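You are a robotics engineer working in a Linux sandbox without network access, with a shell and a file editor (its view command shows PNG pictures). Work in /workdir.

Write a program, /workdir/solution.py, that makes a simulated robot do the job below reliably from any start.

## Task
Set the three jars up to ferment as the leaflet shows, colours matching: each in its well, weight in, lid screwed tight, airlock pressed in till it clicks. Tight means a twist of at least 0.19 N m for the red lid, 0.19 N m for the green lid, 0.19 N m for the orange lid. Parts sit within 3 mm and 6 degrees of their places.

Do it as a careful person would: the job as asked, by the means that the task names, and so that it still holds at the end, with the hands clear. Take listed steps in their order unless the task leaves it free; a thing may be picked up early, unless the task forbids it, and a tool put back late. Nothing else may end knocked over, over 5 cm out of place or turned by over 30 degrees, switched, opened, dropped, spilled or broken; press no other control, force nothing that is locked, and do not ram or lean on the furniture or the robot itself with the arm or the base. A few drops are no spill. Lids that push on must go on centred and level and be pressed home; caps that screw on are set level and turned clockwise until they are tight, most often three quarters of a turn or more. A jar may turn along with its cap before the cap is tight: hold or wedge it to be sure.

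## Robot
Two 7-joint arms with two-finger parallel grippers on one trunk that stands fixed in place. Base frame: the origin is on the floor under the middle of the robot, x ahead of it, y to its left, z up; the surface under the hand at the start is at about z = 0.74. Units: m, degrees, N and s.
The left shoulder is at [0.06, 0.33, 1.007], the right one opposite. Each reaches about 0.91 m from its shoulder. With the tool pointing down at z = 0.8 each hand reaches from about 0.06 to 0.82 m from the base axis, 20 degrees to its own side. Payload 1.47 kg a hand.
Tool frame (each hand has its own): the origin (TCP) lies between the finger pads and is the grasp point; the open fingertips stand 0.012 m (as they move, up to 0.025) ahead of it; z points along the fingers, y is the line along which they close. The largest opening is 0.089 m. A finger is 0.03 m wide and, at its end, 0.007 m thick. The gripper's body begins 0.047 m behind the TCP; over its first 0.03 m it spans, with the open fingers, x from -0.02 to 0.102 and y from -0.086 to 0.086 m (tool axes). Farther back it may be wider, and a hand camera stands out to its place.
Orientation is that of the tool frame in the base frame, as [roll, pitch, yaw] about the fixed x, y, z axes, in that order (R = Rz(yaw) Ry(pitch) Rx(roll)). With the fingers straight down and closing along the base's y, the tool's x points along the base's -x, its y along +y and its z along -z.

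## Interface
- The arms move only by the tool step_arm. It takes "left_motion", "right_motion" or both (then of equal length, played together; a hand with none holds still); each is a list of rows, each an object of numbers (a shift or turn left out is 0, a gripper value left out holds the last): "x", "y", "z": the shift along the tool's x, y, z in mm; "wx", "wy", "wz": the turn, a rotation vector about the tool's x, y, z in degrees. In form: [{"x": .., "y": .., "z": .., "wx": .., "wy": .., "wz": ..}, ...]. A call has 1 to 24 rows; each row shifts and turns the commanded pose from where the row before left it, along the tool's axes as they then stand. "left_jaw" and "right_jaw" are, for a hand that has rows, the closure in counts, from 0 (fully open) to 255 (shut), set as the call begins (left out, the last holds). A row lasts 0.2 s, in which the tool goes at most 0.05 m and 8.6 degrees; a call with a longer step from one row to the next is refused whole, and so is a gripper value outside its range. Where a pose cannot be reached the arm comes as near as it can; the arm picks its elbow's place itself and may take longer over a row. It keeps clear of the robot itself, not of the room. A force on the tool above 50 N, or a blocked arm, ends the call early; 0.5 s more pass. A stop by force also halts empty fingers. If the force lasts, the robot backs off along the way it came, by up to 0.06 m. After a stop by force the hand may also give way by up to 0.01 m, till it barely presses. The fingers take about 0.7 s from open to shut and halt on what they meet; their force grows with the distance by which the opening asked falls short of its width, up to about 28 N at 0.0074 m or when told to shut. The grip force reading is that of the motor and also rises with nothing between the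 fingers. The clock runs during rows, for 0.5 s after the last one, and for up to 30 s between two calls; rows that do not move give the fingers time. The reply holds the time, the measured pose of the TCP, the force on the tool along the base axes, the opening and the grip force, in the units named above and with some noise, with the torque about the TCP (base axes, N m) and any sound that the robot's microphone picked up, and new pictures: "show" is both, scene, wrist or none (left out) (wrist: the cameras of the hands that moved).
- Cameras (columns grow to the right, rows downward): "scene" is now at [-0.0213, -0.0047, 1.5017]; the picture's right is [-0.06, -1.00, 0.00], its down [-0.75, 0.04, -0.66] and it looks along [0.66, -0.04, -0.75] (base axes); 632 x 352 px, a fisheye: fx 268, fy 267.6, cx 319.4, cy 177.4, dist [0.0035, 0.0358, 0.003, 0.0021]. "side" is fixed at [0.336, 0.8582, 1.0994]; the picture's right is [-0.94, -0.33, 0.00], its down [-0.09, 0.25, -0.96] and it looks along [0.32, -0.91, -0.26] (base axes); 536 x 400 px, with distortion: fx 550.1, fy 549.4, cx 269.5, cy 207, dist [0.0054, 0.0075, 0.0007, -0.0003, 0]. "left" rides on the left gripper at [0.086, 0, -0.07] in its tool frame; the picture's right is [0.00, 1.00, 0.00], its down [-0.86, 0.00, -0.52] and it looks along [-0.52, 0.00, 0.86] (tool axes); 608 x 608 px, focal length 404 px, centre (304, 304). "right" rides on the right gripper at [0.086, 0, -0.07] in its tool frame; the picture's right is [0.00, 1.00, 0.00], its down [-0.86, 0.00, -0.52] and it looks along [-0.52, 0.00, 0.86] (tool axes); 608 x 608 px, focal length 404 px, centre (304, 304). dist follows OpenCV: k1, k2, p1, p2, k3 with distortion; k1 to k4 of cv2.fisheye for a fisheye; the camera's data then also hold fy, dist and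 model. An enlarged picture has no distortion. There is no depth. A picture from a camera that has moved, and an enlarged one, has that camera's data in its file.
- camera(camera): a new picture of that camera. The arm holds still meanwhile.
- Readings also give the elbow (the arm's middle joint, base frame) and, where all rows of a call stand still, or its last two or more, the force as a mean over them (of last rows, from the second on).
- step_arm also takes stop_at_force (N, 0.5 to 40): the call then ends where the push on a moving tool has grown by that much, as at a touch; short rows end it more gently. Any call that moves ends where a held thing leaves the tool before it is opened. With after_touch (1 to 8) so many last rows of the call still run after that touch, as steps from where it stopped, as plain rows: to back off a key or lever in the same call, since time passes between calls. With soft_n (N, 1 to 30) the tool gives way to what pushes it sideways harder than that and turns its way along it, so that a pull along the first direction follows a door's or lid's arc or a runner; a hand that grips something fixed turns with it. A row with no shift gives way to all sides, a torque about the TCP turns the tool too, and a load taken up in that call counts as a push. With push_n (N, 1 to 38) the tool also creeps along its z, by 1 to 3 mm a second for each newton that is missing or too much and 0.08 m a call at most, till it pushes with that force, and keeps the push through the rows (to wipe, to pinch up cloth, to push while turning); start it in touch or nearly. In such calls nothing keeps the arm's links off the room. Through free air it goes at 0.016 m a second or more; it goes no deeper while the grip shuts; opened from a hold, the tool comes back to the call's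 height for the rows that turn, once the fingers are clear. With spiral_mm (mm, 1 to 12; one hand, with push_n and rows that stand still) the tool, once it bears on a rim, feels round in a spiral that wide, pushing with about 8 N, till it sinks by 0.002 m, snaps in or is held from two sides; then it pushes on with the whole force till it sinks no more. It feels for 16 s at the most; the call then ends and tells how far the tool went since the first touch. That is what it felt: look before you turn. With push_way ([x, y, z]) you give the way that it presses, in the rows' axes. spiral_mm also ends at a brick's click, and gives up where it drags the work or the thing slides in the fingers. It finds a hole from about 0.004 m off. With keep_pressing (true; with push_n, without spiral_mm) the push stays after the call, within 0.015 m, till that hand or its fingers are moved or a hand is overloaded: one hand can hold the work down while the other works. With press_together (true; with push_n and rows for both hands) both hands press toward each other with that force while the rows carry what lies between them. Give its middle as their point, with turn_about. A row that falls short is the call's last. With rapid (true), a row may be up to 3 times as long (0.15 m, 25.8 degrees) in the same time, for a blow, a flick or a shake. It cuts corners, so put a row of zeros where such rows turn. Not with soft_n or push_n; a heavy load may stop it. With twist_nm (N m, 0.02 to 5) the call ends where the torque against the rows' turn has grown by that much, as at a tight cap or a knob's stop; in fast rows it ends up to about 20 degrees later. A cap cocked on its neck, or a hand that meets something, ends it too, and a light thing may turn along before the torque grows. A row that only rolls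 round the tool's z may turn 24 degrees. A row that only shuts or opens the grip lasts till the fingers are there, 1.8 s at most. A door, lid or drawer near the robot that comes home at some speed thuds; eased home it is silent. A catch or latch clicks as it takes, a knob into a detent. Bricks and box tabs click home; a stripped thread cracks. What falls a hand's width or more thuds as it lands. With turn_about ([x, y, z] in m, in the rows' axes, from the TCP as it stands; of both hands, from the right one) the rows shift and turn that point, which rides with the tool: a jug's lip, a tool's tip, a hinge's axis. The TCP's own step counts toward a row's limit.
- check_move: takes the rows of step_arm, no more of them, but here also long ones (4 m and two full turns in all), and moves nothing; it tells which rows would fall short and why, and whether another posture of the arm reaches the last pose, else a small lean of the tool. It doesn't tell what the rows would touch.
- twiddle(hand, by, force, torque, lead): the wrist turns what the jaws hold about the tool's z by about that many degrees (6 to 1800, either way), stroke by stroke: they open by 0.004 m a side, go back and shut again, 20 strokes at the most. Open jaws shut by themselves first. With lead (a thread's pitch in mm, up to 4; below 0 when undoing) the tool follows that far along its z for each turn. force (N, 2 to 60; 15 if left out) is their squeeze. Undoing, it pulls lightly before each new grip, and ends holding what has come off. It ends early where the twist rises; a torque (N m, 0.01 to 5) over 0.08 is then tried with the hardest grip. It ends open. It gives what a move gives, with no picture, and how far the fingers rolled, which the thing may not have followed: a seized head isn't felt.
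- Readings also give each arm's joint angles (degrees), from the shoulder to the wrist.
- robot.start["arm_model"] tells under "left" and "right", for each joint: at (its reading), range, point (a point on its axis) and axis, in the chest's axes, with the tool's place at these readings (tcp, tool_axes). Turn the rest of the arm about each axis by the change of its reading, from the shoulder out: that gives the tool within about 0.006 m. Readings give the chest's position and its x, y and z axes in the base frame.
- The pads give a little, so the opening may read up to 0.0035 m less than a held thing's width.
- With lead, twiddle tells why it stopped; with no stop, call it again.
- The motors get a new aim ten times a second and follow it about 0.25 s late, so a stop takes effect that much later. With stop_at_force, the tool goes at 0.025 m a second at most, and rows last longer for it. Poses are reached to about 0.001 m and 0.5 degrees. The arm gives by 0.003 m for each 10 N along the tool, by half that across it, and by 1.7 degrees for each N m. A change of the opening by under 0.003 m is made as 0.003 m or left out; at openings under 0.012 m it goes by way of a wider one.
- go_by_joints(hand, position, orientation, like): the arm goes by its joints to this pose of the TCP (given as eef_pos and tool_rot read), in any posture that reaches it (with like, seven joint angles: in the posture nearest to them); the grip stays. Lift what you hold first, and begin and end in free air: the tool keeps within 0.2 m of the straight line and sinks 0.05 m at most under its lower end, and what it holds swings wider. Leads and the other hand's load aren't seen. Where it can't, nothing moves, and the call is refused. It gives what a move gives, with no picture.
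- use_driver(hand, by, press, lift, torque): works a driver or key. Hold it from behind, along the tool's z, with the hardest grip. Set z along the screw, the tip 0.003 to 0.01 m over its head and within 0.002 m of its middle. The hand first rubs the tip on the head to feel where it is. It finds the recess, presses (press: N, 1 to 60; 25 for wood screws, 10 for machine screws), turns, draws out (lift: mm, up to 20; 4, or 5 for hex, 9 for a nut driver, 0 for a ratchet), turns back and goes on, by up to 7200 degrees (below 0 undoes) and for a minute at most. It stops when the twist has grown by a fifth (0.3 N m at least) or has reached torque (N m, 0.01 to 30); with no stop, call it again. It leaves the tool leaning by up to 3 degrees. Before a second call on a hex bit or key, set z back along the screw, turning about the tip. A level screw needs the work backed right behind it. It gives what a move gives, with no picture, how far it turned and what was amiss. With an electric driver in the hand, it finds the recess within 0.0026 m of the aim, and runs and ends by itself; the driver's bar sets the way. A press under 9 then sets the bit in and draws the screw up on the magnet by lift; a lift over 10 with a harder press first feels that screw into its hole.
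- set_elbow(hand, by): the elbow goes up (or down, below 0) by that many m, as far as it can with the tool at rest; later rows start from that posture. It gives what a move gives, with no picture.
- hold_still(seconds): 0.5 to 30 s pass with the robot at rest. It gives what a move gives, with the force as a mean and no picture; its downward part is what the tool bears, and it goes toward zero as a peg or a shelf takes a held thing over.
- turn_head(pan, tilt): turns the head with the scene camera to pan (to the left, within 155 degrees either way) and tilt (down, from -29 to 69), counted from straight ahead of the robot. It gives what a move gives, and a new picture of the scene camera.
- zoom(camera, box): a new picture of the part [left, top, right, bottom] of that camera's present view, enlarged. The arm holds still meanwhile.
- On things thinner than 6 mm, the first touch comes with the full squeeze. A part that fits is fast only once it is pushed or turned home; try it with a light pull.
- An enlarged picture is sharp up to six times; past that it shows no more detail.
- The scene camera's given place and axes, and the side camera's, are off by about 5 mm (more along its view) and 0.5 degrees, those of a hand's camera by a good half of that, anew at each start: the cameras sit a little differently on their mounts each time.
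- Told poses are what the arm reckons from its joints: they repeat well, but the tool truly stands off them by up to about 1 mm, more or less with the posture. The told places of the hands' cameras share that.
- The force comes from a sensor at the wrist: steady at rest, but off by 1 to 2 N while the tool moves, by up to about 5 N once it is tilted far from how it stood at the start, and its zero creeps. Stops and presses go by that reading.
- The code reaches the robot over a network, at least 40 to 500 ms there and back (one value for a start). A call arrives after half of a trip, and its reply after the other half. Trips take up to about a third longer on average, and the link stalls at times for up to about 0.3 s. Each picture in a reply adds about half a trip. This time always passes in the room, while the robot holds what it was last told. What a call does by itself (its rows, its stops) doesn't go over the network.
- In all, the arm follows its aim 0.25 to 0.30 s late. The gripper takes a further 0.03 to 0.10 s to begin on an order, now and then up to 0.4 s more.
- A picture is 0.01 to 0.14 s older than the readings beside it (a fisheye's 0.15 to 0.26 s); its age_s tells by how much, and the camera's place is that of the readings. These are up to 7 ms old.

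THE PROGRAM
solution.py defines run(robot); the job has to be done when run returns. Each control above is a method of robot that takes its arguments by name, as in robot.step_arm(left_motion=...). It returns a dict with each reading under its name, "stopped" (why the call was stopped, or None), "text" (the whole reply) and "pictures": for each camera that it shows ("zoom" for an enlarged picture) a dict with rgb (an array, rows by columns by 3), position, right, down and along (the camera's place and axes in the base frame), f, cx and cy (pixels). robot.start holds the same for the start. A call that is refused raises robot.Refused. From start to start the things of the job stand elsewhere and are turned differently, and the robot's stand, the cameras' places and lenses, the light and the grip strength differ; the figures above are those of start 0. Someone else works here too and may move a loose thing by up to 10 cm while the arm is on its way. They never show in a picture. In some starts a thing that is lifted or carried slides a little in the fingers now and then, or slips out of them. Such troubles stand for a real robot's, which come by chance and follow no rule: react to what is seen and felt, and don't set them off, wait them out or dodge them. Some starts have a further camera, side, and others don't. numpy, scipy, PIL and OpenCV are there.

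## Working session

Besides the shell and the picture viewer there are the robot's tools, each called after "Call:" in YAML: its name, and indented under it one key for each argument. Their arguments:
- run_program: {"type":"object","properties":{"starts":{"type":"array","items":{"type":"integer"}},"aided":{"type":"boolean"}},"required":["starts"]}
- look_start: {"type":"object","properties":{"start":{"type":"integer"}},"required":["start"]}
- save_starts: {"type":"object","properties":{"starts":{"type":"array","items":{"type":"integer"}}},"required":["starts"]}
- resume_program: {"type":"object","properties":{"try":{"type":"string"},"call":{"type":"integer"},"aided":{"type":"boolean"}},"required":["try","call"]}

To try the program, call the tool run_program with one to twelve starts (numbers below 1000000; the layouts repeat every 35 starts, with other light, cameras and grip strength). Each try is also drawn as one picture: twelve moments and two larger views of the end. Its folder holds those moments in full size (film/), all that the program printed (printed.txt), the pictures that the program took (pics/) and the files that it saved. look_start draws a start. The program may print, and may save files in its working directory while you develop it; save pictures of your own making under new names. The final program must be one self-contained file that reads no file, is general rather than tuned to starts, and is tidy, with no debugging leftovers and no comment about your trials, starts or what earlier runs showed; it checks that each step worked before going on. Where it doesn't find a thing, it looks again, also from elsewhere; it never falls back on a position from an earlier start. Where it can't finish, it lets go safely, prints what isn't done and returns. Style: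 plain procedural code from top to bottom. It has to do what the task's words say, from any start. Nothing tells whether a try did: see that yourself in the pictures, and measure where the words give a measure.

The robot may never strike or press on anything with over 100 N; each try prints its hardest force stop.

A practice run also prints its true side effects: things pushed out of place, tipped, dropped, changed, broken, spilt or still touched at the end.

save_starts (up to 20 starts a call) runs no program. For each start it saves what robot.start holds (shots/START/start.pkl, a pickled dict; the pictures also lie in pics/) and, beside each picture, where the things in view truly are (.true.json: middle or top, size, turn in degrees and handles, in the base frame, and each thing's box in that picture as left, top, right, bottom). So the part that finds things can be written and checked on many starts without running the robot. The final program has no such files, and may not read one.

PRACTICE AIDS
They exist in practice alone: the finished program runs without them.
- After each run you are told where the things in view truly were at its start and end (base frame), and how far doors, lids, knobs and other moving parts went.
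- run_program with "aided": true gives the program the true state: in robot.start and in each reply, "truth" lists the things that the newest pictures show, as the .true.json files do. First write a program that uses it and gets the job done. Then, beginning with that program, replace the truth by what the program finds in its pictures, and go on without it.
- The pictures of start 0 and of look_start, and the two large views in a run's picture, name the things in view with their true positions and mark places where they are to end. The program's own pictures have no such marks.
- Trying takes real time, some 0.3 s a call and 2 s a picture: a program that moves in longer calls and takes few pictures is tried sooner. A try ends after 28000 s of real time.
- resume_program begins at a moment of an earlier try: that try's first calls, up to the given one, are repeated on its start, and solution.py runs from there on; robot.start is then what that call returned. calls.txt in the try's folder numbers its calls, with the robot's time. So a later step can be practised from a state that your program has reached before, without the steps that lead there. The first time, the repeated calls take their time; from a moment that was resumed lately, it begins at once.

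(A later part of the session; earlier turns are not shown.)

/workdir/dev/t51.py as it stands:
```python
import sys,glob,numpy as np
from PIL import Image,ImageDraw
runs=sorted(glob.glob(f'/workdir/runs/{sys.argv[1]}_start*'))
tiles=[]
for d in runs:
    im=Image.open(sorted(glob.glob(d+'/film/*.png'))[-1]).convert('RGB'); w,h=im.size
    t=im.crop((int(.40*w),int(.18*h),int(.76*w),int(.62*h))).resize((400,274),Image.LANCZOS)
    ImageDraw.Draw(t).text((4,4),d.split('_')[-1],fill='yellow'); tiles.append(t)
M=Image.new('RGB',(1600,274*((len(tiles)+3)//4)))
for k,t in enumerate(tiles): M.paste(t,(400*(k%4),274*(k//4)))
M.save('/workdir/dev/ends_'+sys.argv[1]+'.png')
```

Call:
run_program:
  starts: [5005,5006,5007,5008,5009,5010,5011,5012,5013,5014,5015,5016]

```text
start 5005: the program ran to its end; ended at 1061 s after 584 calls; force stops 0; side effects: none; picture: runs/069_start5005/film.png
truly, at the start (base frame, m): jar board middle [0.707, -0.058, 0.754], turned -89.0 degrees; beet jar middle [0.832, 0.262, 0.794], turned -63.0 degrees; glass weight middle [0.442, 0.254, 0.751], turned -113.0 degrees; bean jar middle [0.73, 0.337, 0.794], turned -79.0 degrees; glass weight middle [0.607, 0.23, 0.751], turned -97.0 degrees; carrot jar middle [0.687, 0.216, 0.794], turned -112.0 degrees; glass weight middle [0.607, 0.058, 0.751], turned -79.0 degrees; red lid middle [0.565, -0.458, 0.75], turned -86.0 degrees; red airlock middle [0.758, -0.377, 0.793], turned -107.0 degrees; green lid middle [0.577, -0.336, 0.75], turned -72.0 degrees; green airlock middle [0.737, -0.443, 0.793], turned -107.0 degrees; orange lid middle [0.564, -0.219, 0.75], turned -87.0 degrees; orange airlock middle [0.779, -0.31, 0.793], turned -107.0 degrees
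truly, at the end (base frame, m): jar board middle [0.707, -0.057, 0.754], turned -89.0 degrees; beet jar middle [0.706, 0.049, 0.802], turned -88.0 degrees; glass weight middle [0.708, -0.055, 0.829], turned 76.0 degrees; bean jar middle [0.708, -0.056, 0.802], turned -120.0 degrees; glass weight middle [0.705, 0.051, 0.829], turned -144.0 degrees; carrot jar middle [0.708, -0.161, 0.802], turned -135.0 degrees; glass weight middle [0.709, -0.161, 0.829], turned 114.0 degrees; red lid middle [0.706, 0.049, 0.854], turned -84.0 degrees; red airlock middle [0.706, 0.049, 0.89], turned -122.0 degrees; green lid middle [0.708, -0.056, 0.854], turned -98.0 degrees; green airlock middle [0.708, -0.056, 0.89], turned -76.0 degrees; orange lid middle [0.708, -0.161, 0.854], turned -127.0 degrees; orange airlock middle [0.708, -0.161, 0.89], turned -93.0 degrees
The red weight: the fingers did not close on it.
The green weight: it slipped out of the fingers.
The green weight: it has swivelled in the fingers.
All three jars are set up.

start 5006: the program ran to its end; ended at 1125 s after 580 calls; force stops 0; side effects: none; picture: runs/069_start5006/film.png
truly, at the start (base frame, m): jar board middle [0.685, -0.045, 0.754], turned -86.0 degrees; beet jar middle [0.825, 0.263, 0.794], turned -49.0 degrees; glass weight middle [0.472, 0.3, 0.751], turned -110.0 degrees; bean jar middle [0.672, 0.309, 0.794], turned -122.0 degrees; glass weight middle [0.569, 0.276, 0.751], turned -78.0 degrees; carrot jar middle [0.677, 0.208, 0.794], turned -105.0 degrees; glass weight middle [0.574, 0.191, 0.751], turned -98.0 degrees; red lid middle [0.503, -0.345, 0.75], turned -87.0 degrees; red airlock middle [0.709, -0.372, 0.793], turned -83.0 degrees; green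 lid middle [0.595, -0.371, 0.75], turned -72.0 degrees; green airlock middle [0.717, -0.442, 0.793], turned -83.0 degrees; orange lid middle [0.542, -0.195, 0.75], turned -64.0 degrees; orange airlock middle [0.701, -0.303, 0.793], turned -83.0 degrees
truly, at the end (base frame, m): jar board middle [0.686, -0.044, 0.754], turned -86.0 degrees; beet jar middle [0.678, 0.062, 0.802], turned -77.0 degrees; glass weight middle [0.686, -0.045, 0.829], turned -153.0 degrees; bean jar middle [0.687, -0.043, 0.802], turned -157.0 degrees; glass weight middle [0.679, 0.062, 0.829], turned -107.0 degrees; carrot jar middle [0.695, -0.148, 0.802], turned -87.0 degrees; glass weight middle [0.695, -0.148, 0.829], turned -138.0 degrees; red lid middle [0.678, 0.062, 0.854], turned -93.0 degrees; red airlock middle [0.678, 0.062, 0.89], turned 9.0 degrees; green lid middle [0.687, -0.043, 0.854], turned -44.0 degrees; green airlock middle [0.687, -0.043, 0.89], turned -44.0 degrees; orange lid middle [0.695, -0.148, 0.854], turned -137.0 degrees; orange airlock middle [0.695, -0.148, 0.89], turned -67.0 degrees; airlock stand middle [0.709, -0.372, 0.754], turned -83.0 degrees
The orange lid: it is no longer there.
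All three jars are set up.

start 5007: the program ran to its end; ended at 1056 s after 573 calls; force stops 0; side effects: none; picture: runs/069_start5007/film.png
truly, at the start (base frame, m): jar board middle [0.72, -0.053, 0.754], turned -88.0 degrees; beet jar middle [0.794, 0.281, 0.794], turned -77.0 degrees; glass weight middle [0.574, 0.291, 0.751], turned -70.0 degrees; bean jar middle [0.69, 0.39, 0.794], turned -106.0 degrees; glass weight middle [0.472, 0.203, 0.751], turned -116.0 degrees; carrot jar middle [0.703, 0.202, 0.794], turned -77.0 degrees; glass weight middle [0.53, 0.017, 0.751], turned -56.0 degrees; red lid middle [0.559, -0.437, 0.75], turned -110.0 degrees; red airlock middle [0.711, -0.396, 0.793], turned -96.0 degrees; green lid middle [0.468, -0.266, 0.75], turned -87.0 degrees; green airlock middle [0.704, -0.465, 0.793], turned -96.0 degrees; orange lid middle [0.499, -0.163, 0.75], turned -119.0 degrees; orange airlock middle [0.719, -0.326, 0.793], turned -96.0 degrees; airlock stand middle [0.711, -0.396, 0.754], turned -96.0 degrees
truly, at the end (base frame, m): jar board middle [0.721, -0.052, 0.754], turned -89.0 degrees; beet jar middle [0.718, 0.054, 0.802], turned -105.0 degrees; glass weight middle [0.718, 0.054, 0.829], turned -97.0 degrees; bean jar middle [0.721, -0.051, 0.802], turned -141.0 degrees; glass weight middle [0.721, -0.051, 0.829], turned -144.0 degrees; carrot jar middle [0.725, -0.156, 0.802], turned -99.0 degrees; glass weight middle [0.724, -0.156, 0.829], turned -71.0 degrees; red lid middle [0.718, 0.054, 0.854], turned -108.0 degrees; red airlock middle [0.718, 0.054, 0.89], turned -126.0 degrees; green lid middle [0.721, -0.051, 0.854], turned -125.0 degrees; green airlock middle [0.721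, -0.051, 0.89], turned -58.0 degrees; orange lid middle [0.725, -0.156, 0.854], turned -156.0 degrees; orange airlock middle [0.725, -0.156, 0.89], turned -83.0 degrees; airlock stand middle [0.711, -0.395, 0.754], turned -96.0 degrees
All three jars are set up.

start 5008: the program ran to its end; ended at 875 s after 517 calls; force stops 0; side effects: none; picture: runs/069_start5008/film.png
truly, at the start (base frame, m): jar board middle [0.685, -0.05, 0.754], turned -90.0 degrees; beet jar middle [0.839, 0.249, 0.794], turned -100.0 degrees; glass weight middle [0.497, 0.166, 0.751], turned -97.0 degrees; bean jar middle [0.655, 0.425, 0.794], turned -93.0 degrees; glass weight middle [0.599, 0.244, 0.751], turned -102.0 degrees; carrot jar middle [0.835, 0.058, 0.794], turned -104.0 degrees; glass weight middle [0.496, 0.029, 0.751], turned -118.0 degrees; red lid middle [0.448, -0.416, 0.75], turned -94.0 degrees; red airlock middle [0.734, -0.34, 0.793], turned -96.0 degrees; green lid middle [0.617, -0.342, 0.75], turned -114.0 degrees; green airlock middle [0.726, -0.409, 0.793], turned -96.0 degrees; orange lid middle [0.505, -0.211, 0.75], turned -100.0 degrees; orange airlock middle [0.741, -0.27, 0.793], turned -96.0 degrees
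truly, at the end (base frame, m): jar board middle [0.686, -0.049, 0.754], turned -90.0 degrees; beet jar middle [0.686, 0.056, 0.802], turned -131.0 degrees; glass weight middle [0.686, -0.048, 0.829], turned -115.0 degrees; bean jar middle [0.686, -0.048, 0.802], turned -137.0 degrees; glass weight middle [0.685, 0.056, 0.829], turned -117.0 degrees; carrot jar middle [0.686, -0.153, 0.802], turned -136.0 degrees; glass weight middle [0.686, -0.154, 0.829], turned -155.0 degrees; red lid middle [0.686, 0.056, 0.854], turned -96.0 degrees; red airlock middle [0.686, 0.056, 0.89], turned -125.0 degrees; green lid middle [0.686, -0.048, 0.854], turned 174.0 degrees; green airlock middle [0.686, -0.048, 0.89], turned -74.0 degrees; orange lid middle [0.686, -0.153, 0.854], turned -146.0 degrees; orange airlock middle [0.686, -0.153, 0.89], turned -65.0 degrees
All three jars are set up.

start 5009: the program ran to its end; ended at 1120 s after 628 calls; force stops 0; side effects: none; picture: runs/069_start5009/film.png
truly, at the start (base frame, m): jar board middle [0.685, -0.05, 0.754], turned -90.0 degrees; beet jar middle [0.807, 0.297, 0.794], turned -118.0 degrees; glass weight middle [0.482, 0.294, 0.751], turned -129.0 degrees; bean jar middle [0.661, 0.299, 0.794], turned -125.0 degrees; glass weight middle [0.572, 0.256, 0.751], turned -92.0 degrees; carrot jar middle [0.708, 0.175, 0.794], turned -99.0 degrees; glass weight middle [0.543, 0.183, 0.751], turned -111.0 degrees; red lid middle [0.605, -0.448, 0.75], turned -66.0 degrees; red airlock middle [0.704, -0.353, 0.793], turned -97.0 degrees; green lid middle [0.569, -0.332, 0.75], turned -86.0 degrees; green airlock middle [0.695, -0.422, 0.793], turned -97.0 degrees; orange lid middle [0.565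, -0.202, 0.75], turned -109.0 degrees; orange airlock middle [0.712, -0.283, 0.793], turned -97.0 degrees
truly, at the end (base frame, m): jar board middle [0.686, -0.049, 0.754], turned -90.0 degrees; beet jar middle [0.687, 0.057, 0.802], turned -162.0 degrees; glass weight middle [0.687, -0.049, 0.829], turned 177.0 degrees; bean jar middle [0.687, -0.049, 0.802], turned -160.0 degrees; glass weight middle [0.686, 0.056, 0.829], turned -121.0 degrees; carrot jar middle [0.687, -0.153, 0.802], turned -124.0 degrees; glass weight middle [0.686, -0.153, 0.829], turned -149.0 degrees; red lid middle [0.687, 0.057, 0.854], turned -76.0 degrees; red airlock middle [0.687, 0.057, 0.89], turned -124.0 degrees; green lid middle [0.687, -0.049, 0.854], turned -140.0 degrees; green airlock middle [0.687, -0.049, 0.89], turned -57.0 degrees; orange lid middle [0.687, -0.153, 0.854], turned -122.0 degrees; orange airlock middle [0.687, -0.153, 0.89], turned -110.0 degrees
All three jars are set up.

start 5010: the program ran to its end; ended at 892 s after 556 calls; force stops 0; side effects: none; picture: runs/069_start5010/film.png
truly, at the start (base frame, m): jar board middle [0.685, -0.05, 0.754], turned -90.0 degrees; beet jar middle [0.866, 0.218, 0.794], turned -49.0 degrees; glass weight middle [0.617, 0.293, 0.751], turned -126.0 degrees; bean jar middle [0.714, 0.328, 0.794], turned -86.0 degrees; glass weight middle [0.487, 0.106, 0.751], turned -115.0 degrees; carrot jar middle [0.676, 0.186, 0.794], turned -93.0 degrees; glass weight middle [0.562, 0.088, 0.751], turned -120.0 degrees; red lid middle [0.593, -0.463, 0.75], turned -108.0 degrees; red airlock middle [0.756, -0.336, 0.793], turned -90.0 degrees; green lid middle [0.539, -0.335, 0.75], turned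 -77.0 degrees; green airlock middle [0.757, -0.406, 0.793], turned -90.0 degrees; orange lid middle [0.667, -0.298, 0.75], turned -102.0 degrees; orange airlock middle [0.756, -0.266, 0.793], turned -90.0 degrees
truly, at the end (base frame, m): jar board middle [0.686, -0.049, 0.754], turned -90.0 degrees; beet jar middle [0.686, 0.057, 0.802], turned -61.0 degrees; glass weight middle [0.687, 0.058, 0.829], turned -153.0 degrees; bean jar middle [0.686, -0.048, 0.802], turned -119.0 degrees; glass weight middle [0.687, -0.154, 0.829], turned -148.0 degrees; carrot jar middle [0.686, -0.154, 0.802], turned -118.0 degrees; glass weight middle [0.686, -0.048, 0.829], turned -130.0 degrees; red lid middle [0.686, 0.057, 0.854], turned -104.0 degrees; red airlock middle [0.686, 0.057, 0.89], turned 5.0 degrees; green lid middle [0.686, -0.048, 0.854], turned -93.0 degrees; green airlock middle [0.686, -0.048, 0.89], turned -66.0 degrees; orange lid middle [0.686, -0.154, 0.854], turned 81.0 degrees; orange airlock middle [0.686, -0.154, 0.89], turned -59.0 degrees
All three jars are set up.

start 5011: the program ran to its end; ended at 1150 s after 663 calls; force stops 0; side effects: none; picture: runs/069_start5011/film.png
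truly, at the start (base frame, m): jar board middle [0.723, -0.047, 0.754], turned -84.0 degrees; beet jar middle [0.816, 0.284, 0.794], turned -49.0 degrees; glass weight middle [0.589, 0.301, 0.751], turned -93.0 degrees; bean jar middle [0.721, 0.389, 0.794], turned -86.0 degrees; glass weight middle [0.492, 0.143, 0.751], turned -96.0 degrees; carrot jar middle [0.662, 0.231, 0.794], turned -96.0 degrees; glass weight middle [0.552, 0.073, 0.751], turned -125.0 degrees; red lid middle [0.445, -0.32, 0.75], turned -122.0 degrees; red airlock middle [0.707, -0.345, 0.793], turned -86.0 degrees; green lid middle [0.601, -0.372, 0.75], turned -77.0 degrees; green airlock middle [0.712, -0.415, 0.793], turned -86.0 degrees; orange lid middle [0.505, -0.135, 0.75], turned -122.0 degrees; orange airlock middle [0.701, -0.276, 0.793], turned -86.0 degrees
truly, at the end (base frame, m): jar board middle [0.724, -0.047, 0.754], turned -84.0 degrees; beet jar middle [0.712, 0.058, 0.802], turned -76.0 degrees; glass weight middle [0.712, 0.061, 0.829], turned -134.0 degrees; bean jar middle [0.724, -0.046, 0.802], turned -123.0 degrees; glass weight middle [0.725, -0.046, 0.829], turned -124.0 degrees; carrot jar middle [0.736, -0.151, 0.802], turned -135.0 degrees; glass weight middle [0.736, -0.151, 0.829], turned -157.0 degrees; red lid middle [0.712, 0.058, 0.854], turned -139.0 degrees; red airlock middle [0.712, 0.058, 0.89], turned 0.0 degrees; green lid middle [0.724, -0.046, 0.854], turned -69.0 degrees; green airlock middle [0.724, -0.046, 0.89], turned -59.0 degrees; orange lid middle [0.736, -0.151, 0.854], turned -177.0 degrees; orange airlock middle [0.736, -0.151, 0.89], turned -69.0 degrees
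The orange jar: it slipped out of the fingers.
All three jars are set up.

start 5012: the program ran to its end; ended at 959 s after 531 calls; force stops 0; side effects: none; picture: runs/069_start5012/film.png
truly, at the start (base frame, m): jar board middle [0.685, -0.05, 0.754], turned -90.0 degrees; beet jar middle [0.854, 0.179, 0.794], turned -82.0 degrees; glass weight middle [0.543, 0.327, 0.751], turned -86.0 degrees; bean jar middle [0.789, 0.372, 0.794], turned -88.0 degrees; glass weight middle [0.49, 0.206, 0.751], turned -54.0 degrees; carrot jar middle [0.66, 0.201, 0.794], turned -82.0 degrees; glass weight middle [0.554, 0.015, 0.751], turned -50.0 degrees; red lid middle [0.562, -0.454, 0.75], turned -98.0 degrees; red airlock middle [0.727, -0.398, 0.793], turned -95.0 degrees; green lid middle [0.549, -0.354, 0.75], turned -67.0 degrees; green airlock middle [0.721, -0.468, 0.793], turned -95.0 degrees; orange lid middle [0.51, -0.226, 0.75], turned -111.0 degrees; orange airlock middle [0.734, -0.329, 0.793], turned -95.0 degrees; airlock stand middle [0.727, -0.398, 0.754], turned -95.0 degrees
truly, at the end (base frame, m): jar board middle [0.687, -0.049, 0.754], turned -90.0 degrees; beet jar middle [0.687, 0.057, 0.802], turned -94.0 degrees; glass weight middle [0.688, 0.057, 0.829], turned -114.0 degrees; bean jar middle [0.688, -0.049, 0.802], turned -118.0 degrees; glass weight middle [0.688, -0.049, 0.829], turned -77.0 degrees; carrot jar middle [0.688, -0.154, 0.802], turned -111.0 degrees; glass weight middle [0.688, -0.155, 0.829], turned -101.0 degrees; red lid middle [0.687, 0.057, 0.854], turned -83.0 degrees; red airlock middle [0.687, 0.057, 0.89], turned -2.0 degrees; green lid middle [0.688, -0.049, 0.854], turned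 -87.0 degrees; green airlock middle [0.688, -0.049, 0.89], turned -56.0 degrees; orange lid middle [0.688, -0.154, 0.854], turned -161.0 degrees; orange airlock middle [0.688, -0.154, 0.89], turned -83.0 degrees; airlock stand middle [0.727, -0.398, 0.754], turned -95.0 degrees
All three jars are set up.

start 5013: the program ran to its end; ended at 1045 s after 596 calls; force stops 0; side effects: none; picture: runs/069_start5013/film.png
truly, at the start (base frame, m): jar board middle [0.701, -0.048, 0.754], turned -89.0 degrees; beet jar middle [0.817, 0.167, 0.794], turned -74.0 degrees; glass weight middle [0.467, 0.237, 0.751], turned -91.0 degrees; bean jar middle [0.831, 0.31, 0.794], turned -57.0 degrees; glass weight middle [0.539, 0.262, 0.751], turned -72.0 degrees; carrot jar middle [0.673, 0.223, 0.794], turned -98.0 degrees; glass weight middle [0.589, 0.184, 0.751], turned -58.0 degrees; red lid middle [0.455, -0.345, 0.75], turned -128.0 degrees; red airlock middle [0.694, -0.401, 0.793], turned -100.0 degrees; green lid middle [0.556, -0.377, 0.75], turned -77.0 degrees; green airlock middle [0.682, -0.47, 0.793], turned -100.0 degrees; orange lid middle [0.597, -0.135, 0.75], turned -118.0 degrees; orange airlock middle [0.707, -0.332, 0.793], turned -100.0 degrees
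truly, at the end (base frame, m): jar board middle [0.703, -0.047, 0.754], turned -89.0 degrees; beet jar middle [0.701, 0.059, 0.802], turned -87.0 degrees; glass weight middle [0.707, -0.151, 0.829], turned -140.0 degrees; bean jar middle [0.703, -0.046, 0.802], turned -97.0 degrees; glass weight middle [0.7, 0.059, 0.829], turned -87.0 degrees; carrot jar middle [0.706, -0.152, 0.802], turned -123.0 degrees; glass weight middle [0.701, -0.048, 0.829], turned -95.0 degrees; red lid middle [0.701, 0.059, 0.854], turned -140.0 degrees; red airlock middle [0.701, 0.059, 0.89], turned -127.0 degrees; green lid middle [0.703, -0.046, 0.854], turned -116.0 degrees; green airlock middle [0.703, -0.046, 0.89], turned -61.0 degrees; orange lid middle [0.706, -0.152, 0.854], turned 49.0 degrees; orange airlock middle [0.706, -0.152, 0.89], turned -85.0 degrees; airlock stand middle [0.694, -0.401, 0.754], turned -100.0 degrees
All three jars are set up.

start 5014: the program ran to its end; ended at 1047 s after 611 calls; force stops 0; side effects: none; picture: runs/069_start5014/film.png
truly, at the start (base frame, m): jar board middle [0.726, -0.051, 0.754], turned -91.0 degrees; beet jar middle [0.804, 0.31, 0.794], turned -80.0 degrees; glass weight middle [0.525, 0.325, 0.751], turned -93.0 degrees; bean jar middle [0.646, 0.392, 0.794], turned -123.0 degrees; glass weight middle [0.562, 0.233, 0.751], turned -91.0 degrees; carrot jar middle [0.751, 0.215, 0.794], turned -96.0 degrees; glass weight middle [0.488, 0.037, 0.751], turned -85.0 degrees; red lid middle [0.439, -0.377, 0.75], turned -111.0 degrees; red airlock middle [0.738, -0.363, 0.793], turned -89.0 degrees; green lid middle [0.616, -0.345, 0.75], turned -101.0 degrees; green airlock middle [0.74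, -0.433, 0.793], turned -89.0 degrees; orange lid middle [0.537, -0.226, 0.75], turned -87.0 degrees; orange airlock middle [0.736, -0.293, 0.793], turned -89.0 degrees
truly, at the end (base frame, m): jar board middle [0.727, -0.05, 0.754], turned -91.0 degrees; beet jar middle [0.728, 0.055, 0.802], turned -103.0 degrees; glass weight middle [0.728, 0.056, 0.829], turned -118.0 degrees; bean jar middle [0.727, -0.049, 0.802], turned -157.0 degrees; glass weight middle [0.727, -0.049, 0.829], turned -121.0 degrees; carrot jar middle [0.725, -0.154, 0.802], turned -136.0 degrees; glass weight middle [0.725, -0.154, 0.829], turned -118.0 degrees; red lid middle [0.728, 0.055, 0.854], turned -124.0 degrees; red airlock middle [0.728, 0.055, 0.89], turned 2.0 degrees; green lid middle [0.727, -0.049, 0.854], turned -126.0 degrees; green airlock middle [0.727, -0.049, 0.89], turned -51.0 degrees; orange lid middle [0.725, -0.154, 0.854], turned -128.0 degrees; orange airlock middle [0.725, -0.154, 0.89], turned -74.0 degrees
All three jars are set up.

start 5015: the program ran to its end; ended at 1037 s after 559 calls; force stops 0; side effects: none; picture: runs/069_start5015/film.png
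truly, at the start (base frame, m): jar board middle [0.722, -0.059, 0.754], turned -90.0 degrees; beet jar middle [0.836, 0.237, 0.794], turned -53.0 degrees; glass weight middle [0.45, 0.264, 0.751], turned -59.0 degrees; bean jar middle [0.693, 0.292, 0.794], turned -72.0 degrees; glass weight middle [0.588, 0.253, 0.751], turned -100.0 degrees; carrot jar middle [0.707, 0.172, 0.794], turned -98.0 degrees; glass weight middle [0.542, 0.029, 0.751], turned -106.0 degrees; red lid middle [0.494, -0.393, 0.75], turned -122.0 degrees; red airlock middle [0.732, -0.361, 0.793], turned -69.0 degrees; green lid middle [0.615, -0.38, 0.75], turned -84.0 degrees; green airlock middle [0.757, -0.427, 0.793], turned -69.0 degrees; orange lid middle [0.566, -0.134, 0.75], turned -57.0 degrees; orange airlock middle [0.708, -0.296, 0.793], turned -69.0 degrees; airlock stand middle [0.732, -0.361, 0.754], turned -69.0 degrees
truly, at the end (base frame, m): jar board middle [0.723, -0.058, 0.754], turned -90.0 degrees; beet jar middle [0.724, 0.048, 0.802], turned -82.0 degrees; glass weight middle [0.724, -0.057, 0.829], turned -106.0 degrees; bean jar middle [0.724, -0.057, 0.802], turned -112.0 degrees; glass weight middle [0.723, 0.049, 0.829], turned -112.0 degrees; carrot jar middle [0.724, -0.162, 0.802], turned -151.0 degrees; glass weight middle [0.724, -0.161, 0.829], turned -125.0 degrees; red lid middle [0.724, 0.048, 0.854], turned -123.0 degrees; red airlock middle [0.724, 0.048, 0.89], turned 5.0 degrees; green lid middle [0.724, -0.057, 0.854], turned -81.0 degrees; green airlock middle [0.724, -0.057, 0.89], turned -33.0 degrees; orange lid middle [0.724, -0.162, 0.854], turned -98.0 degrees; orange airlock middle [0.724, -0.162, 0.89], turned -55.0 degrees
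All three jars are set up.

start 5016: the program ran to its end; ended at 1122 s after 613 calls; force stops 0; side effects: none; picture: runs/069_start5016/film.png
truly, at the start (base frame, m): jar board middle [0.685, -0.05, 0.754], turned -90.0 degrees; beet jar middle [0.866, 0.288, 0.794], turned -93.0 degrees; glass weight middle [0.585, 0.315, 0.751], turned -86.0 degrees; bean jar middle [0.745, 0.387, 0.794], turned -82.0 degrees; glass weight middle [0.511, 0.218, 0.751], turned -87.0 degrees; carrot jar middle [0.807, 0.092, 0.794], turned -66.0 degrees; glass weight middle [0.675, 0.227, 0.751], turned -61.0 degrees; red lid middle [0.501, -0.376, 0.75], turned -75.0 degrees; red airlock middle [0.756, -0.375, 0.793], turned -70.0 degrees; green lid middle [0.632, -0.373, 0.75], turned -108.0 degrees; green airlock middle [0.78, -0.441, 0.793], turned -70.0 degrees; orange lid middle [0.529, -0.212, 0.75], turned -78.0 degrees; orange airlock middle [0.732, -0.309, 0.793], turned -70.0 degrees
truly, at the end (base frame, m): jar board middle [0.686, -0.049, 0.754], turned -90.0 degrees; beet jar middle [0.687, 0.057, 0.802], turned -118.0 degrees; glass weight middle [0.687, 0.056, 0.829], turned -110.0 degrees; bean jar middle [0.685, -0.049, 0.802], turned -117.0 degrees; glass weight middle [0.687, -0.153, 0.829], turned -121.0 degrees; carrot jar middle [0.687, -0.153, 0.802], turned -92.0 degrees; glass weight middle [0.686, -0.048, 0.829], turned -130.0 degrees; red lid middle [0.687, 0.057, 0.854], turned -82.0 degrees; red airlock middle [0.687, 0.057, 0.89], turned 5.0 degrees; green lid middle [0.685, -0.049, 0.854], turned -99.0 degrees; green airlock middle [0.685, -0.049, 0.89], turned -31.0 degrees; orange lid middle [0.687, -0.153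, 0.854], turned -120.0 degrees; orange airlock middle [0.687, -0.153, 0.89], turned -53.0 degrees
The green weight: it is no longer there.
All three jars are set up.
```

```bash
cd /workdir/dev && cmp ../solution.py final_069.py && python3 t51.py 069 && ls ../runs/069_start5011 && ls ../runs/069_start5011/film && head -c 1500 ../runs/069_start5011/calls.txt; echo; ls ../runs | awk -F_ '{print $1}' | uniq -c | tail -22; for f in e14.py e15.py e16.py e17.py e18.py e19.py e20.py e21.py; do echo "== $f"; head -c 900 $f; done
```

```text
calls.txt
film
film.png
pics
printed.txt
solution.py
00_0s.png
01_45s.png
02_86s.png
03_144s.png
04_200s.png
05_285s.png
06_392s.png
07_544s.png
08_709s.png
09_875s.png
10_1024s.png
11_1150s.png
1 3.4 s go_by_joints
2 7.3 s go_by_joints
3 8.7 s turn_head
4 9.1 s zoom
5 9.5 s zoom
6 20.6 s step_arm
7 20.8 s camera
8 24.7 s step_arm
9 25.0 s camera
10 29.1 s step_arm
11 29.3 s camera
12 33.3 s step_arm
13 33.5 s camera
14 38.7 s step_arm
15 38.9 s camera
16 41.6 s step_arm
17 45.3 s step_arm
18 45.5 s camera
19 49.4 s step_arm
20 49.6 s camera
21 53.6 s step_arm
22 53.8 s camera
23 57.7 s step_arm
24 58.0 s camera
25 61.8 s step_arm
26 65.3 s step_arm
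27 65.5 s camera
28 69.1 s step_arm
29 69.3 s camera
30 71.9 s step_arm
31 73.4 s step_arm
32 73.6 s camera
33 74.7 s step_arm
34 78.4 s step_arm
35 80.2 s step_arm
36 82.6 s step_arm
37 84.5 s step_arm
38 85.8 s step_arm
39 87.0 s step_arm
40 90.3 s step_arm
41 92.0 s step_arm
42 92.2 s camera
43 93.6 s step_arm
44 96.1 s step_arm
45 96.3 s camera
46 98.2 s step_arm
47 99.6 s step_arm
48 99.9 s camera
49 100.9 s step_arm
50 104.5 s step_arm
51 106.2 s step_arm
52 108.6 s step_arm
53 108.8 s camera
54 114.8 s step_arm
55 117.5 s step_arm
56 117.7 s camera
57 119.2 s step_arm
58 122.8 s step_arm
59 123.9 s step_arm
60 125.0 s step_arm
61 126.2 s step_arm
62 127.4 s step_arm
63 128.5 s step_arm
64 129.7 s step_arm
65 130.8 s step_arm
66 132.7 s step_arm
67 133.8 s step_arm
68 135.0 s step_arm
69 136.5 s step_arm
70 138.0 s step_arm
71 139.5 s step_arm
72 140.5 s step_arm
73 140.7 s camera
74 141.8 s step_arm
75 143.9 s step_arm
76 144.1 s camera
77 147.4 s step_arm
78 147.7 s camera
79 149.8 s step_arm
80 151.3 s step_arm
8
      4 048
     12 049
     12 050
     12 051
      1 052
      1 053
      1 054
      1 055
      1 056
      1 057
      2 058
      1 059
      4 060
      1 061
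      1 062
      8 063
     12 064
      1 065
      1 066
      8 067
      4 068
     12 069
== e14.py
_call=call
LAST=[None]
def call(name,**k):
    if name=='step_arm' and TRACE: k['show']='wrist'
    r=_call(name,**k)
    if name=='step_arm' and TRACE:
        T=r.get('truth') or []
        J=[t for t in T if t['name']==JN[TRACE[-1]]]
        if J:
            j=J[0]; W=[w for w in T if 'weight' in w['name'] and apart(w['centre'],j['centre'])<0.012]
            rows=k['right_motion']; what='jaw%d'%k['right_jaw'] if 'right_jaw' in k else 'turn%d'%sum(q.get('wz',0) for q in rows) if abs(sum(q.get('wz',0) for q in rows))>2 else 'z%.1f'%sum(q.get('z',0) for q in rows)
            if W: log('# TR',state['robot'].n,what,'jar',*[int(round(v*1000)) for v in j['centre'][:2]],int(j['yaw']),j['tilt'],'w',*[int(round(v*1000)) for v in W[0]['centre'][:2]],int(W[0]['yaw']-j['yaw']))
    return r
TRACE=[]
hook('seat',None,lambda h,t,*a:TRACE.append(t['colour']))
hook('screw_on',lambda *a:TRACE.clear(== e15.py
def _run(robot):
    restore(robot,'right')
    for t in state['things'].values(): t.update(tried=[],sought=False,fumbles=0,drags=0,shifts=0)
    go_on(*WHAT.split(',')); withdraw()
== e16.py
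def woff(c='green'):
    T=call('camera',camera='right')['truth']; j=[t for t in T if t['name']==JN[c]][0]
    w=[w for w in T if 'weight' in w['name'] and apart(w['centre'],j['centre'])<0.015][0]
    d=(np.array(w['centre'])-j['centre'])*1000; return '%d,%d'%(round(d[0]),round(d[1])),int(j['yaw'])
def series(name,n,f):
    out=[woff()]
    for k in range(n): f(k); out.append(woff())
    log('# EXP',name,' '.join(o for o,_ in out),'| yaw',*[y for _,y in out])
_so=screw_on
def screw_on(hand,lid,place):
    _so(hand,lid,place)
    point,radial=STANDING['lid'][0],bearing(hand,place); rng=np.random.default_rng(1)
    series('grip',12,lambda k:regrip(hand,point,place,radial))
    series('grip off',12,lambda k:regrip(hand,point,place+0.0015*way(rng.uniform(0,360)),radial))
    def loosen(deg):
        regrip(hand,point,place,radial-30); move(hand,place-0.015*UP,point=point,step=0.003,free=Fals== e17.py
def _run(robot):
    restore(robot,'right'); lid=state['things']['lid','orange']; state['held']=lid
    goal=np.array([0.7009,-0.1522,0.8655]); foot=lid['held'][0]; s=place_of('right',foot)
    for k in range(1,9):
        move('right',s+(goal-s)*k/8,point=foot,step=0.014)
        P=photograph('right'); logtruth('carrot','orange lid')
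== e18.py

import sys
OBS=dict(on=False,jar=None); SHOTS=[]
_park=park
def park(hand):
    if hand=='left' and OBS['on']: return
    _park(hand)
def observe():
    _park('right')
    go_over('left',np.array([0.47,0.22,0.95]),-42,0,gap=FULL_GAP)
    move('left',np.array([0.47,0.22,0.90]),-42,75)
    move('left',np.array([0.47,0.22,0.83]),-42,85)
    OBS['on']=True; OBS['P']=photograph('left')
def shoot(tag):
    P=OBS['P']; c=at(OBS['jar']['foot'],0.815); u,v=project(P,c); h=0.046*P['f']/((c-P['position'])@P['along'])*1.15
    r=state['robot'].zoom(camera='left',box=[int(u-h),int(v-h*0.7),int(u+h),int(v+h*0.7)]); z=r['pictures']['zoom']
    rd={k[6:]:v for k,v in state['reading'].items() if k.startswith('right_')}
    SHOTS.append(dict(n=state['robot'].n,tag=tag,colour=OBS['jar']['colour'],foot=OBS['jar']['foot'].copy(),cam={k:z[k] for k in z if k!='rgb'},png=cv2.imencode('.png',z['rgb'][...,::-1])== e19.py

import sys
OBS=dict(on=False,jar=None); SHOTS=[]
_park=park
def park(hand):
    if hand=='left' and OBS['on']: return
    _park(hand)
def observe():
    _park('right')
    go_over('left',np.array([0.47,0.22,0.95]),-42,0,gap=FULL_GAP)
    move('left',np.array([0.47,0.22,0.90]),-42,75)
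    move('left',np.array([0.47,0.22,0.83]),-42,85)
    OBS['on']=True; OBS['P']=photograph('left')
def shoot(tag):
    P=OBS['P']; c=at(OBS['jar']['foot'],0.815); u,v=project(P,c); h=0.046*P['f']/((c-P['position'])@P['along'])*1.15
    r=state['robot'].zoom(camera='left',box=[int(u-h),int(v-h*0.7),int(u+h),int(v+h*0.7)]); z=r['pictures']['zoom']
    rd={k[6:]:v for k,v in state['reading'].items() if k.startswith('right_')}
    SHOTS.append(dict(n=state['robot'].n,tag=tag,colour=OBS['jar']['colour'],foot=OBS['jar']['foot'].copy(),cam={k:z[k] for k in z if k!='rgb'},png=cv2.imencode('.png',z['rgb'][...,::-1])== e20.py
def _run(robot):
    restore(robot,'right'); lid=state['things']['lid','red']; state['held']=lid; foot=lid['held'][0]; jar=jar_of(lid)
    OBS['on']=True; OBS['P']=photograph('left'); OBS['jar']=dict(jar); s=way(-132)
    log('jar',jar['foot'],'lid',place_of('right',foot)); shoot('begin'); logtruth('beet','red lid')
    for rep in range(2):
        for step in (0.001,0.003):
            for off in (0,1,-1):
                move('right',at(jar['foot']+0.001*off*s,RIM+0.005),point=foot)
                z=lower('right',LID_DOWN+0.001,foot,3,step=step)
                shoot(f'down step {step} off {off} z {z-RIM:.4f}')
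                lift('right',RIM+0.005,foot,step=0.002); shoot('up')
    pickle.dump(SHOTS,open('shots.pkl','wb'))
== e21.py

RNG=np.random.default_rng(int(time.time()*1000)%100000); Z=[]; OFF={}
def head_zoom(tag):
    head=call("turn_head",pan=0,tilt=48)["pictures"]["scene"]
    ray=at(state["wells"]["green"]["foot"],RIM-0.02)-head["position"]; flat=np.array([ray@head["right"],ray@head["down"]]); n=np.linalg.norm(flat)
    u,v=np.array([head["cx"],head["cy"]])+head["f"]*flat/n*math.atan2(n,ray@head["along"])
    z=call("zoom",camera="scene",box=[int(u-40),int(v-20),int(u+40),int(v+20)])
    Z.append(dict(tag=tag,pic=z["pictures"]["zoom"],truth=z["truth"],things=copy.deepcopy(state["things"]),wells=copy.deepcopy(state["wells"]),table=state["table"]["scene"],shift=state["head shift"],off=dict(OFF)))
    pickle.dump(Z,open('z.pkl','wb'))
_seat=seat
def seat(hand,thing,place,*a):
    if thing['kind']=='weight': place=place+RNG.uniform(0.0005,0.0022)*way(RNG.uniform(0,360))
    return _seat(hand,thing,place,*a)
d
```

View /workdir/dev/ends_069.png

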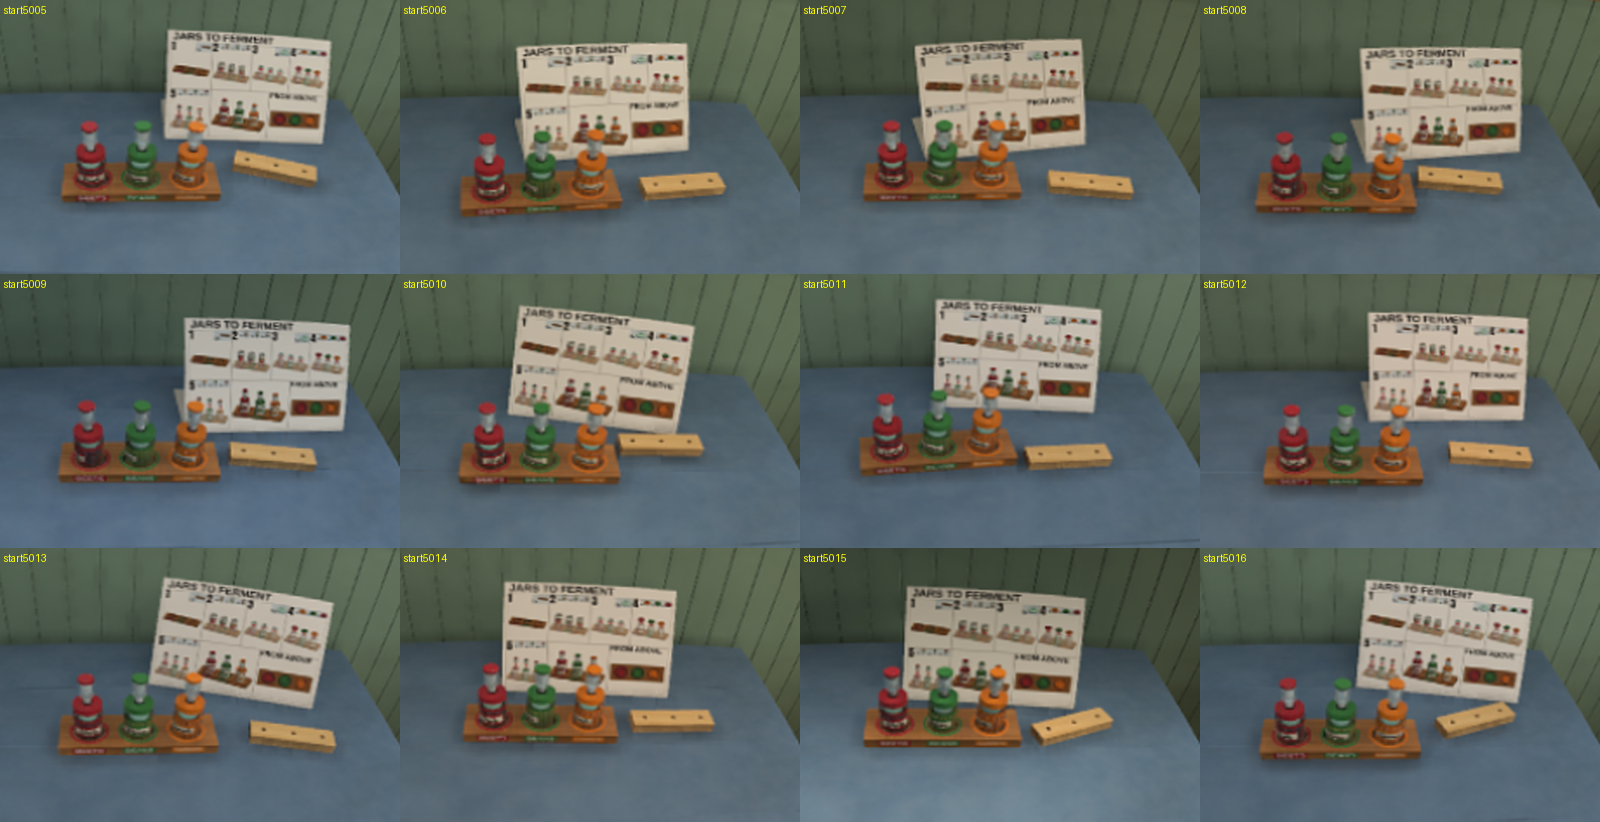

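```bash
cd /workdir/dev && ls -d ../runs/05[2-9]* ../runs/06[0-3]* | tr '\n' ' '; echo; for d in ../runs/05[2-7]* ../runs/059* ../runs/061* ../runs/062*; do echo "== $d"; head -c 500 $d/printed.txt; grep -E "^# (EXP|TR|W)" $d/log.txt 2>/dev/null | head -12 | cut -c1-200; done; for k in 53 54 55 56 57 58 59 60 61 62 63 64 65 66; do echo "== t$k"; head -c 330 t$k.py; echo; done
```

```text
../runs/052_start2105 ../runs/053_start2105 ../runs/054_start2105 ../runs/055_start2105 ../runs/056_start2105 ../runs/057_start2105 ../runs/058_start2105 ../runs/058_start225 ../runs/059_start2105 ../runs/060_start1025 ../runs/060_start2105 ../runs/060_start225 ../runs/060_start56 ../runs/061_start56 ../runs/062_start2105 ../runs/063_start3001 ../runs/063_start3002 ../runs/063_start3003 ../runs/063_start3004 ../runs/063_start3005 ../runs/063_start3006 ../runs/063_start3007 ../runs/063_start3008 
== ../runs/052_start2105
scene [('glass ', [0.685, -0.153], -145.0), ('carrot', [0.685, -0.154], -116.0)]
right [('glass ', [0.685, -0.153], -145.0), ('carrot', [0.685, -0.154], -116.0)]
== ../runs/053_start2105
scene [('glass ', [0.682, -0.154], -150.0), ('carrot', [0.685, -0.153], -122.0)]
right [('glass ', [0.682, -0.154], -150.0), ('carrot', [0.685, -0.153], -122.0)]
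== ../runs/054_start2105
scene [('glass ', [0.682, -0.153], -150.0), ('carrot', [0.685, -0.153], -122.0)]
right [('glass ', [0.682, -0.153], -150.0), ('carrot', [0.685, -0.153], -122.0)]
== ../runs/055_start2105
scene [('glass ', [0.686, -0.153], -147.0), ('carrot', [0.686, -0.153], -119.0)]
right [('glass ', [0.686, -0.153], -147.0), ('carrot', [0.686, -0.153], -119.0)]
== ../runs/056_start2105
scene [('glass ', [0.685, -0.154], -147.0), ('carrot', [0.686, -0.155], -119.0)]
right [('glass ', [0.685, -0.154], -147.0), ('carrot', [0.686, -0.155], -119.0)]
== ../runs/057_start2105
scene [('glass ', [0.683, -0.155], -146.0), ('carrot', [0.685, -0.154], -118.0)]
right [('glass ', [0.683, -0.155], -146.0), ('carrot', [0.685, -0.154], -118.0)]
== ../runs/059_start2105
stopped in row 13 (right hand): the torque grew by the amount asked; the commanded pose is now the measured one [[0.691, -0.1555, 0.8631], [-179.8, 0.1, -16.8], [-0.3, -1.3, 0.9], [-0.21, -0.08, -0.04], 0.06, [15.8, 42.4, -0.6, 73.2, 0.7, 64.3, 31.8]] 
[('glass ', [0.685, -0.154, 0.829], -146.0, 1), ('carrot', [0.686, -0.155, 0.802], -118.0, 1), ('orange', [0.687, -0.154, 0.854], 33.0, 1)]
== ../runs/061_start56
calls 62 t 456.5 real 103 cpu 2
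== ../runs/062_start2105
2357.7 (632, 632, 3)
2357.7 (632, 632, 3)
2357.7 (632, 632, 3)
== t53
# all airlock sightings in saved hand pictures, with the cap's own answer and the truth
exec(open('/workdir/dev/off2.py').read())
import multiprocessing as mp
def cap_answer(P,pose):
    keep=SHAPE['airlock']; SHAPE['airlock']=[keep[0]]+[(p,None) for p,_ in keep[1:]]
    try: return float(likeness(P,pose,np.zeros((1,3)))[0])
   
== t54
# the survey's first outlook on every saved pair of head tiles
exec(open('/workdir/dev/off2.py').read())
import multiprocessing as mp
def one(d):
    run=os.path.basename(d); fs=sorted(glob.glob(d+'/pics/*_zoom.json'))[:2]
    if len(fs)<2 or int(os.path.basename(fs[0])[:3])>9: return None
    state.update(table={},fixtures=[]);
== t55
exec(open('/workdir/dev/off2.py').read())
ims=[];names=[]
for run,key in (('035_start143',('well','red')),('041_start177',('well','orange')),('042_start188',('jar','red')),('042_start190',('well','orange')),('042_start213',('well','red')),('044_start223',('jar','red')),('046_start24',('well','red'))):
    state.update(table={},f
== t56
exec(open('/workdir/dev/off2.py').read())
for run in ('035_start143','041_start177','042_start190','042_start213','046_start24'):
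    for hand in ('right','left'):
        state.update(table={},fixtures=[],things={}); state['wells']={c:new_thing('well',c) for c in COLOURS}
        f=[f for f in sorted(glob.glob(f'/workdir/runs/{
== t57
import sys,pickle,glob,re,numpy as np,os
JN={'red':'beet jar','green':'bean jar','orange':'carrot jar'}
def series(run,c):
    d='/workdir/runs/'+run; P={p['n']:p for p in pickle.load(open(d+'/pics.pkl','rb'))}; n=None; out=[]
    for l in open(d+'/log.txt'):
        if l.startswith('  PIC'): n=int(l.split()[1])
        m=re.mat
== t58
exec(open('t57.py').read().split("if __name__")[0])
import collections,json
D=collections.defaultdict(list); END=[]
for d in sorted(sum([glob.glob(f'/workdir/runs/{r}_start*') for r in sys.argv[1:]],[])):
    for c in JN:
        S=[(s.split(':')[0],np.array(json.loads(s.split(':')[1]))) for s in series(os.path.basename(d),c)]
 
== t59
# hidden trouble in logged runs: wrong beliefs about loose things, bystanders moved, twists, hardest forces
import sys,pickle,glob,re,numpy as np,os
JN={'red':'beet jar','green':'bean jar','orange':'carrot jar'}
H={'jar':0.108,'weight':0.022,'lid':0.020,'airlock':0.083}
for d in sorted(sum([glob.glob(f'/workdir/runs/{r}_start*')
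== t60
import numpy as np
# start: board(x,y,turn), jars red/green/orange, weights (any order)
D={
32:((.693,-.043,-90),[(.694,.063),(.694,-.043),(.693,-.148)],[(.693,.063),(.694,-.042),(.692,-.148)]),
33:((.705,-.052,-91),[(.707,.054),(.705,-.051),(.704,-.156)],[(.705,-.051),(.706,.053),(.705,-.157)]),
34:((.725,-.054,-84),[(.715,.052
== t61
import pickle,cv2,numpy as np,sys,glob,re,warnings
warnings.simplefilter('ignore')
S_=0.0001
def rect(x,foot):
    c=x['cam']; im=cv2.imdecode(x['png'],1); o=np.array([foot[0],foot[1],0.826]); d=o-c['position']; d/=np.linalg.norm(d)
    s=np.cross(d,[0,0,1.]); s/=np.linalg.norm(s); v=np.cross(d,s)
    X,Y=np.meshgrid(np.arange(-
== t62
exec(open('t61.py').read().split("if __name__")[0])
import collections
D=collections.defaultdict(list); NET=[]; W=[]
for d in sorted(sum([glob.glob(f'/workdir/runs/{r}*') for r in sys.argv[1:]],[])):
    A=pickle.load(open(d+'/shots.pkl','rb'))
    for c in ('red','green','orange'):
        S=[x for x in A if x['colour']==c]; w,
== t63
exec(open('t61.py').read().split("if __name__")[0])
for d in sorted(sum([glob.glob(f'/workdir/runs/{r}*') for r in sys.argv[1:]],[])):
    A=pickle.load(open(d+'/shots.pkl','rb'))
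    for c in ('red','green','orange'):
        S=[x for x in A if x['colour']==c]; w,j,I=track(S); o=w-j
        if np.ptp(o)>0.5 or np.abs(np.diff(j)
== t64
exec(open('t61.py').read().split("if __name__")[0])
S=pickle.load(open(glob.glob(f'/workdir/runs/{sys.argv[1]}*')[0]+'/shots.pkl','rb')); w,j,I=track(S); o=w-j
for k in range(1,len(S)-1,2): print(S[k]['tag'],'| dw %.2f %.2f'%(o[k]-o[k-1],o[k+1]-o[k]),'djar %.2f %.2f'%(j[k]-j[k-1],j[k+1]-j[k]),S[k]['reading']['contact_force'])

== t65
import pickle,glob,sys
exec(open('final_051.py').read())
JN={'red':'beet jar','green':'bean jar','orange':'carrot jar'}
def samples(runs=('063',)):
    for d in sorted(sum([glob.glob(f'../runs/{r}*') for r in runs],[])):
        Z=pickle.load(open(d+'/z.pkl','rb')); a,z=Z[0],Z[-1]; state['table']={'scene':z['table']}
        P=d
== t66
exec(open('/workdir/dev/off2.py').read())
run='065_start4012'
ims=[]
for n in (38,88,132,153):
    P=pic(run,n); T=[t for t in P['truth'] if t['name']=='carrot jar'][0]
    c=project(P,np.array(T['centre'])).astype(int); x0=int(np.clip(c[0]-150,0,308)); y0=int(np.clip(c[1]-150,0,308))
    rgb=P['rgb'][y0:y0+300,x0:x0+300,::-1]; 
```

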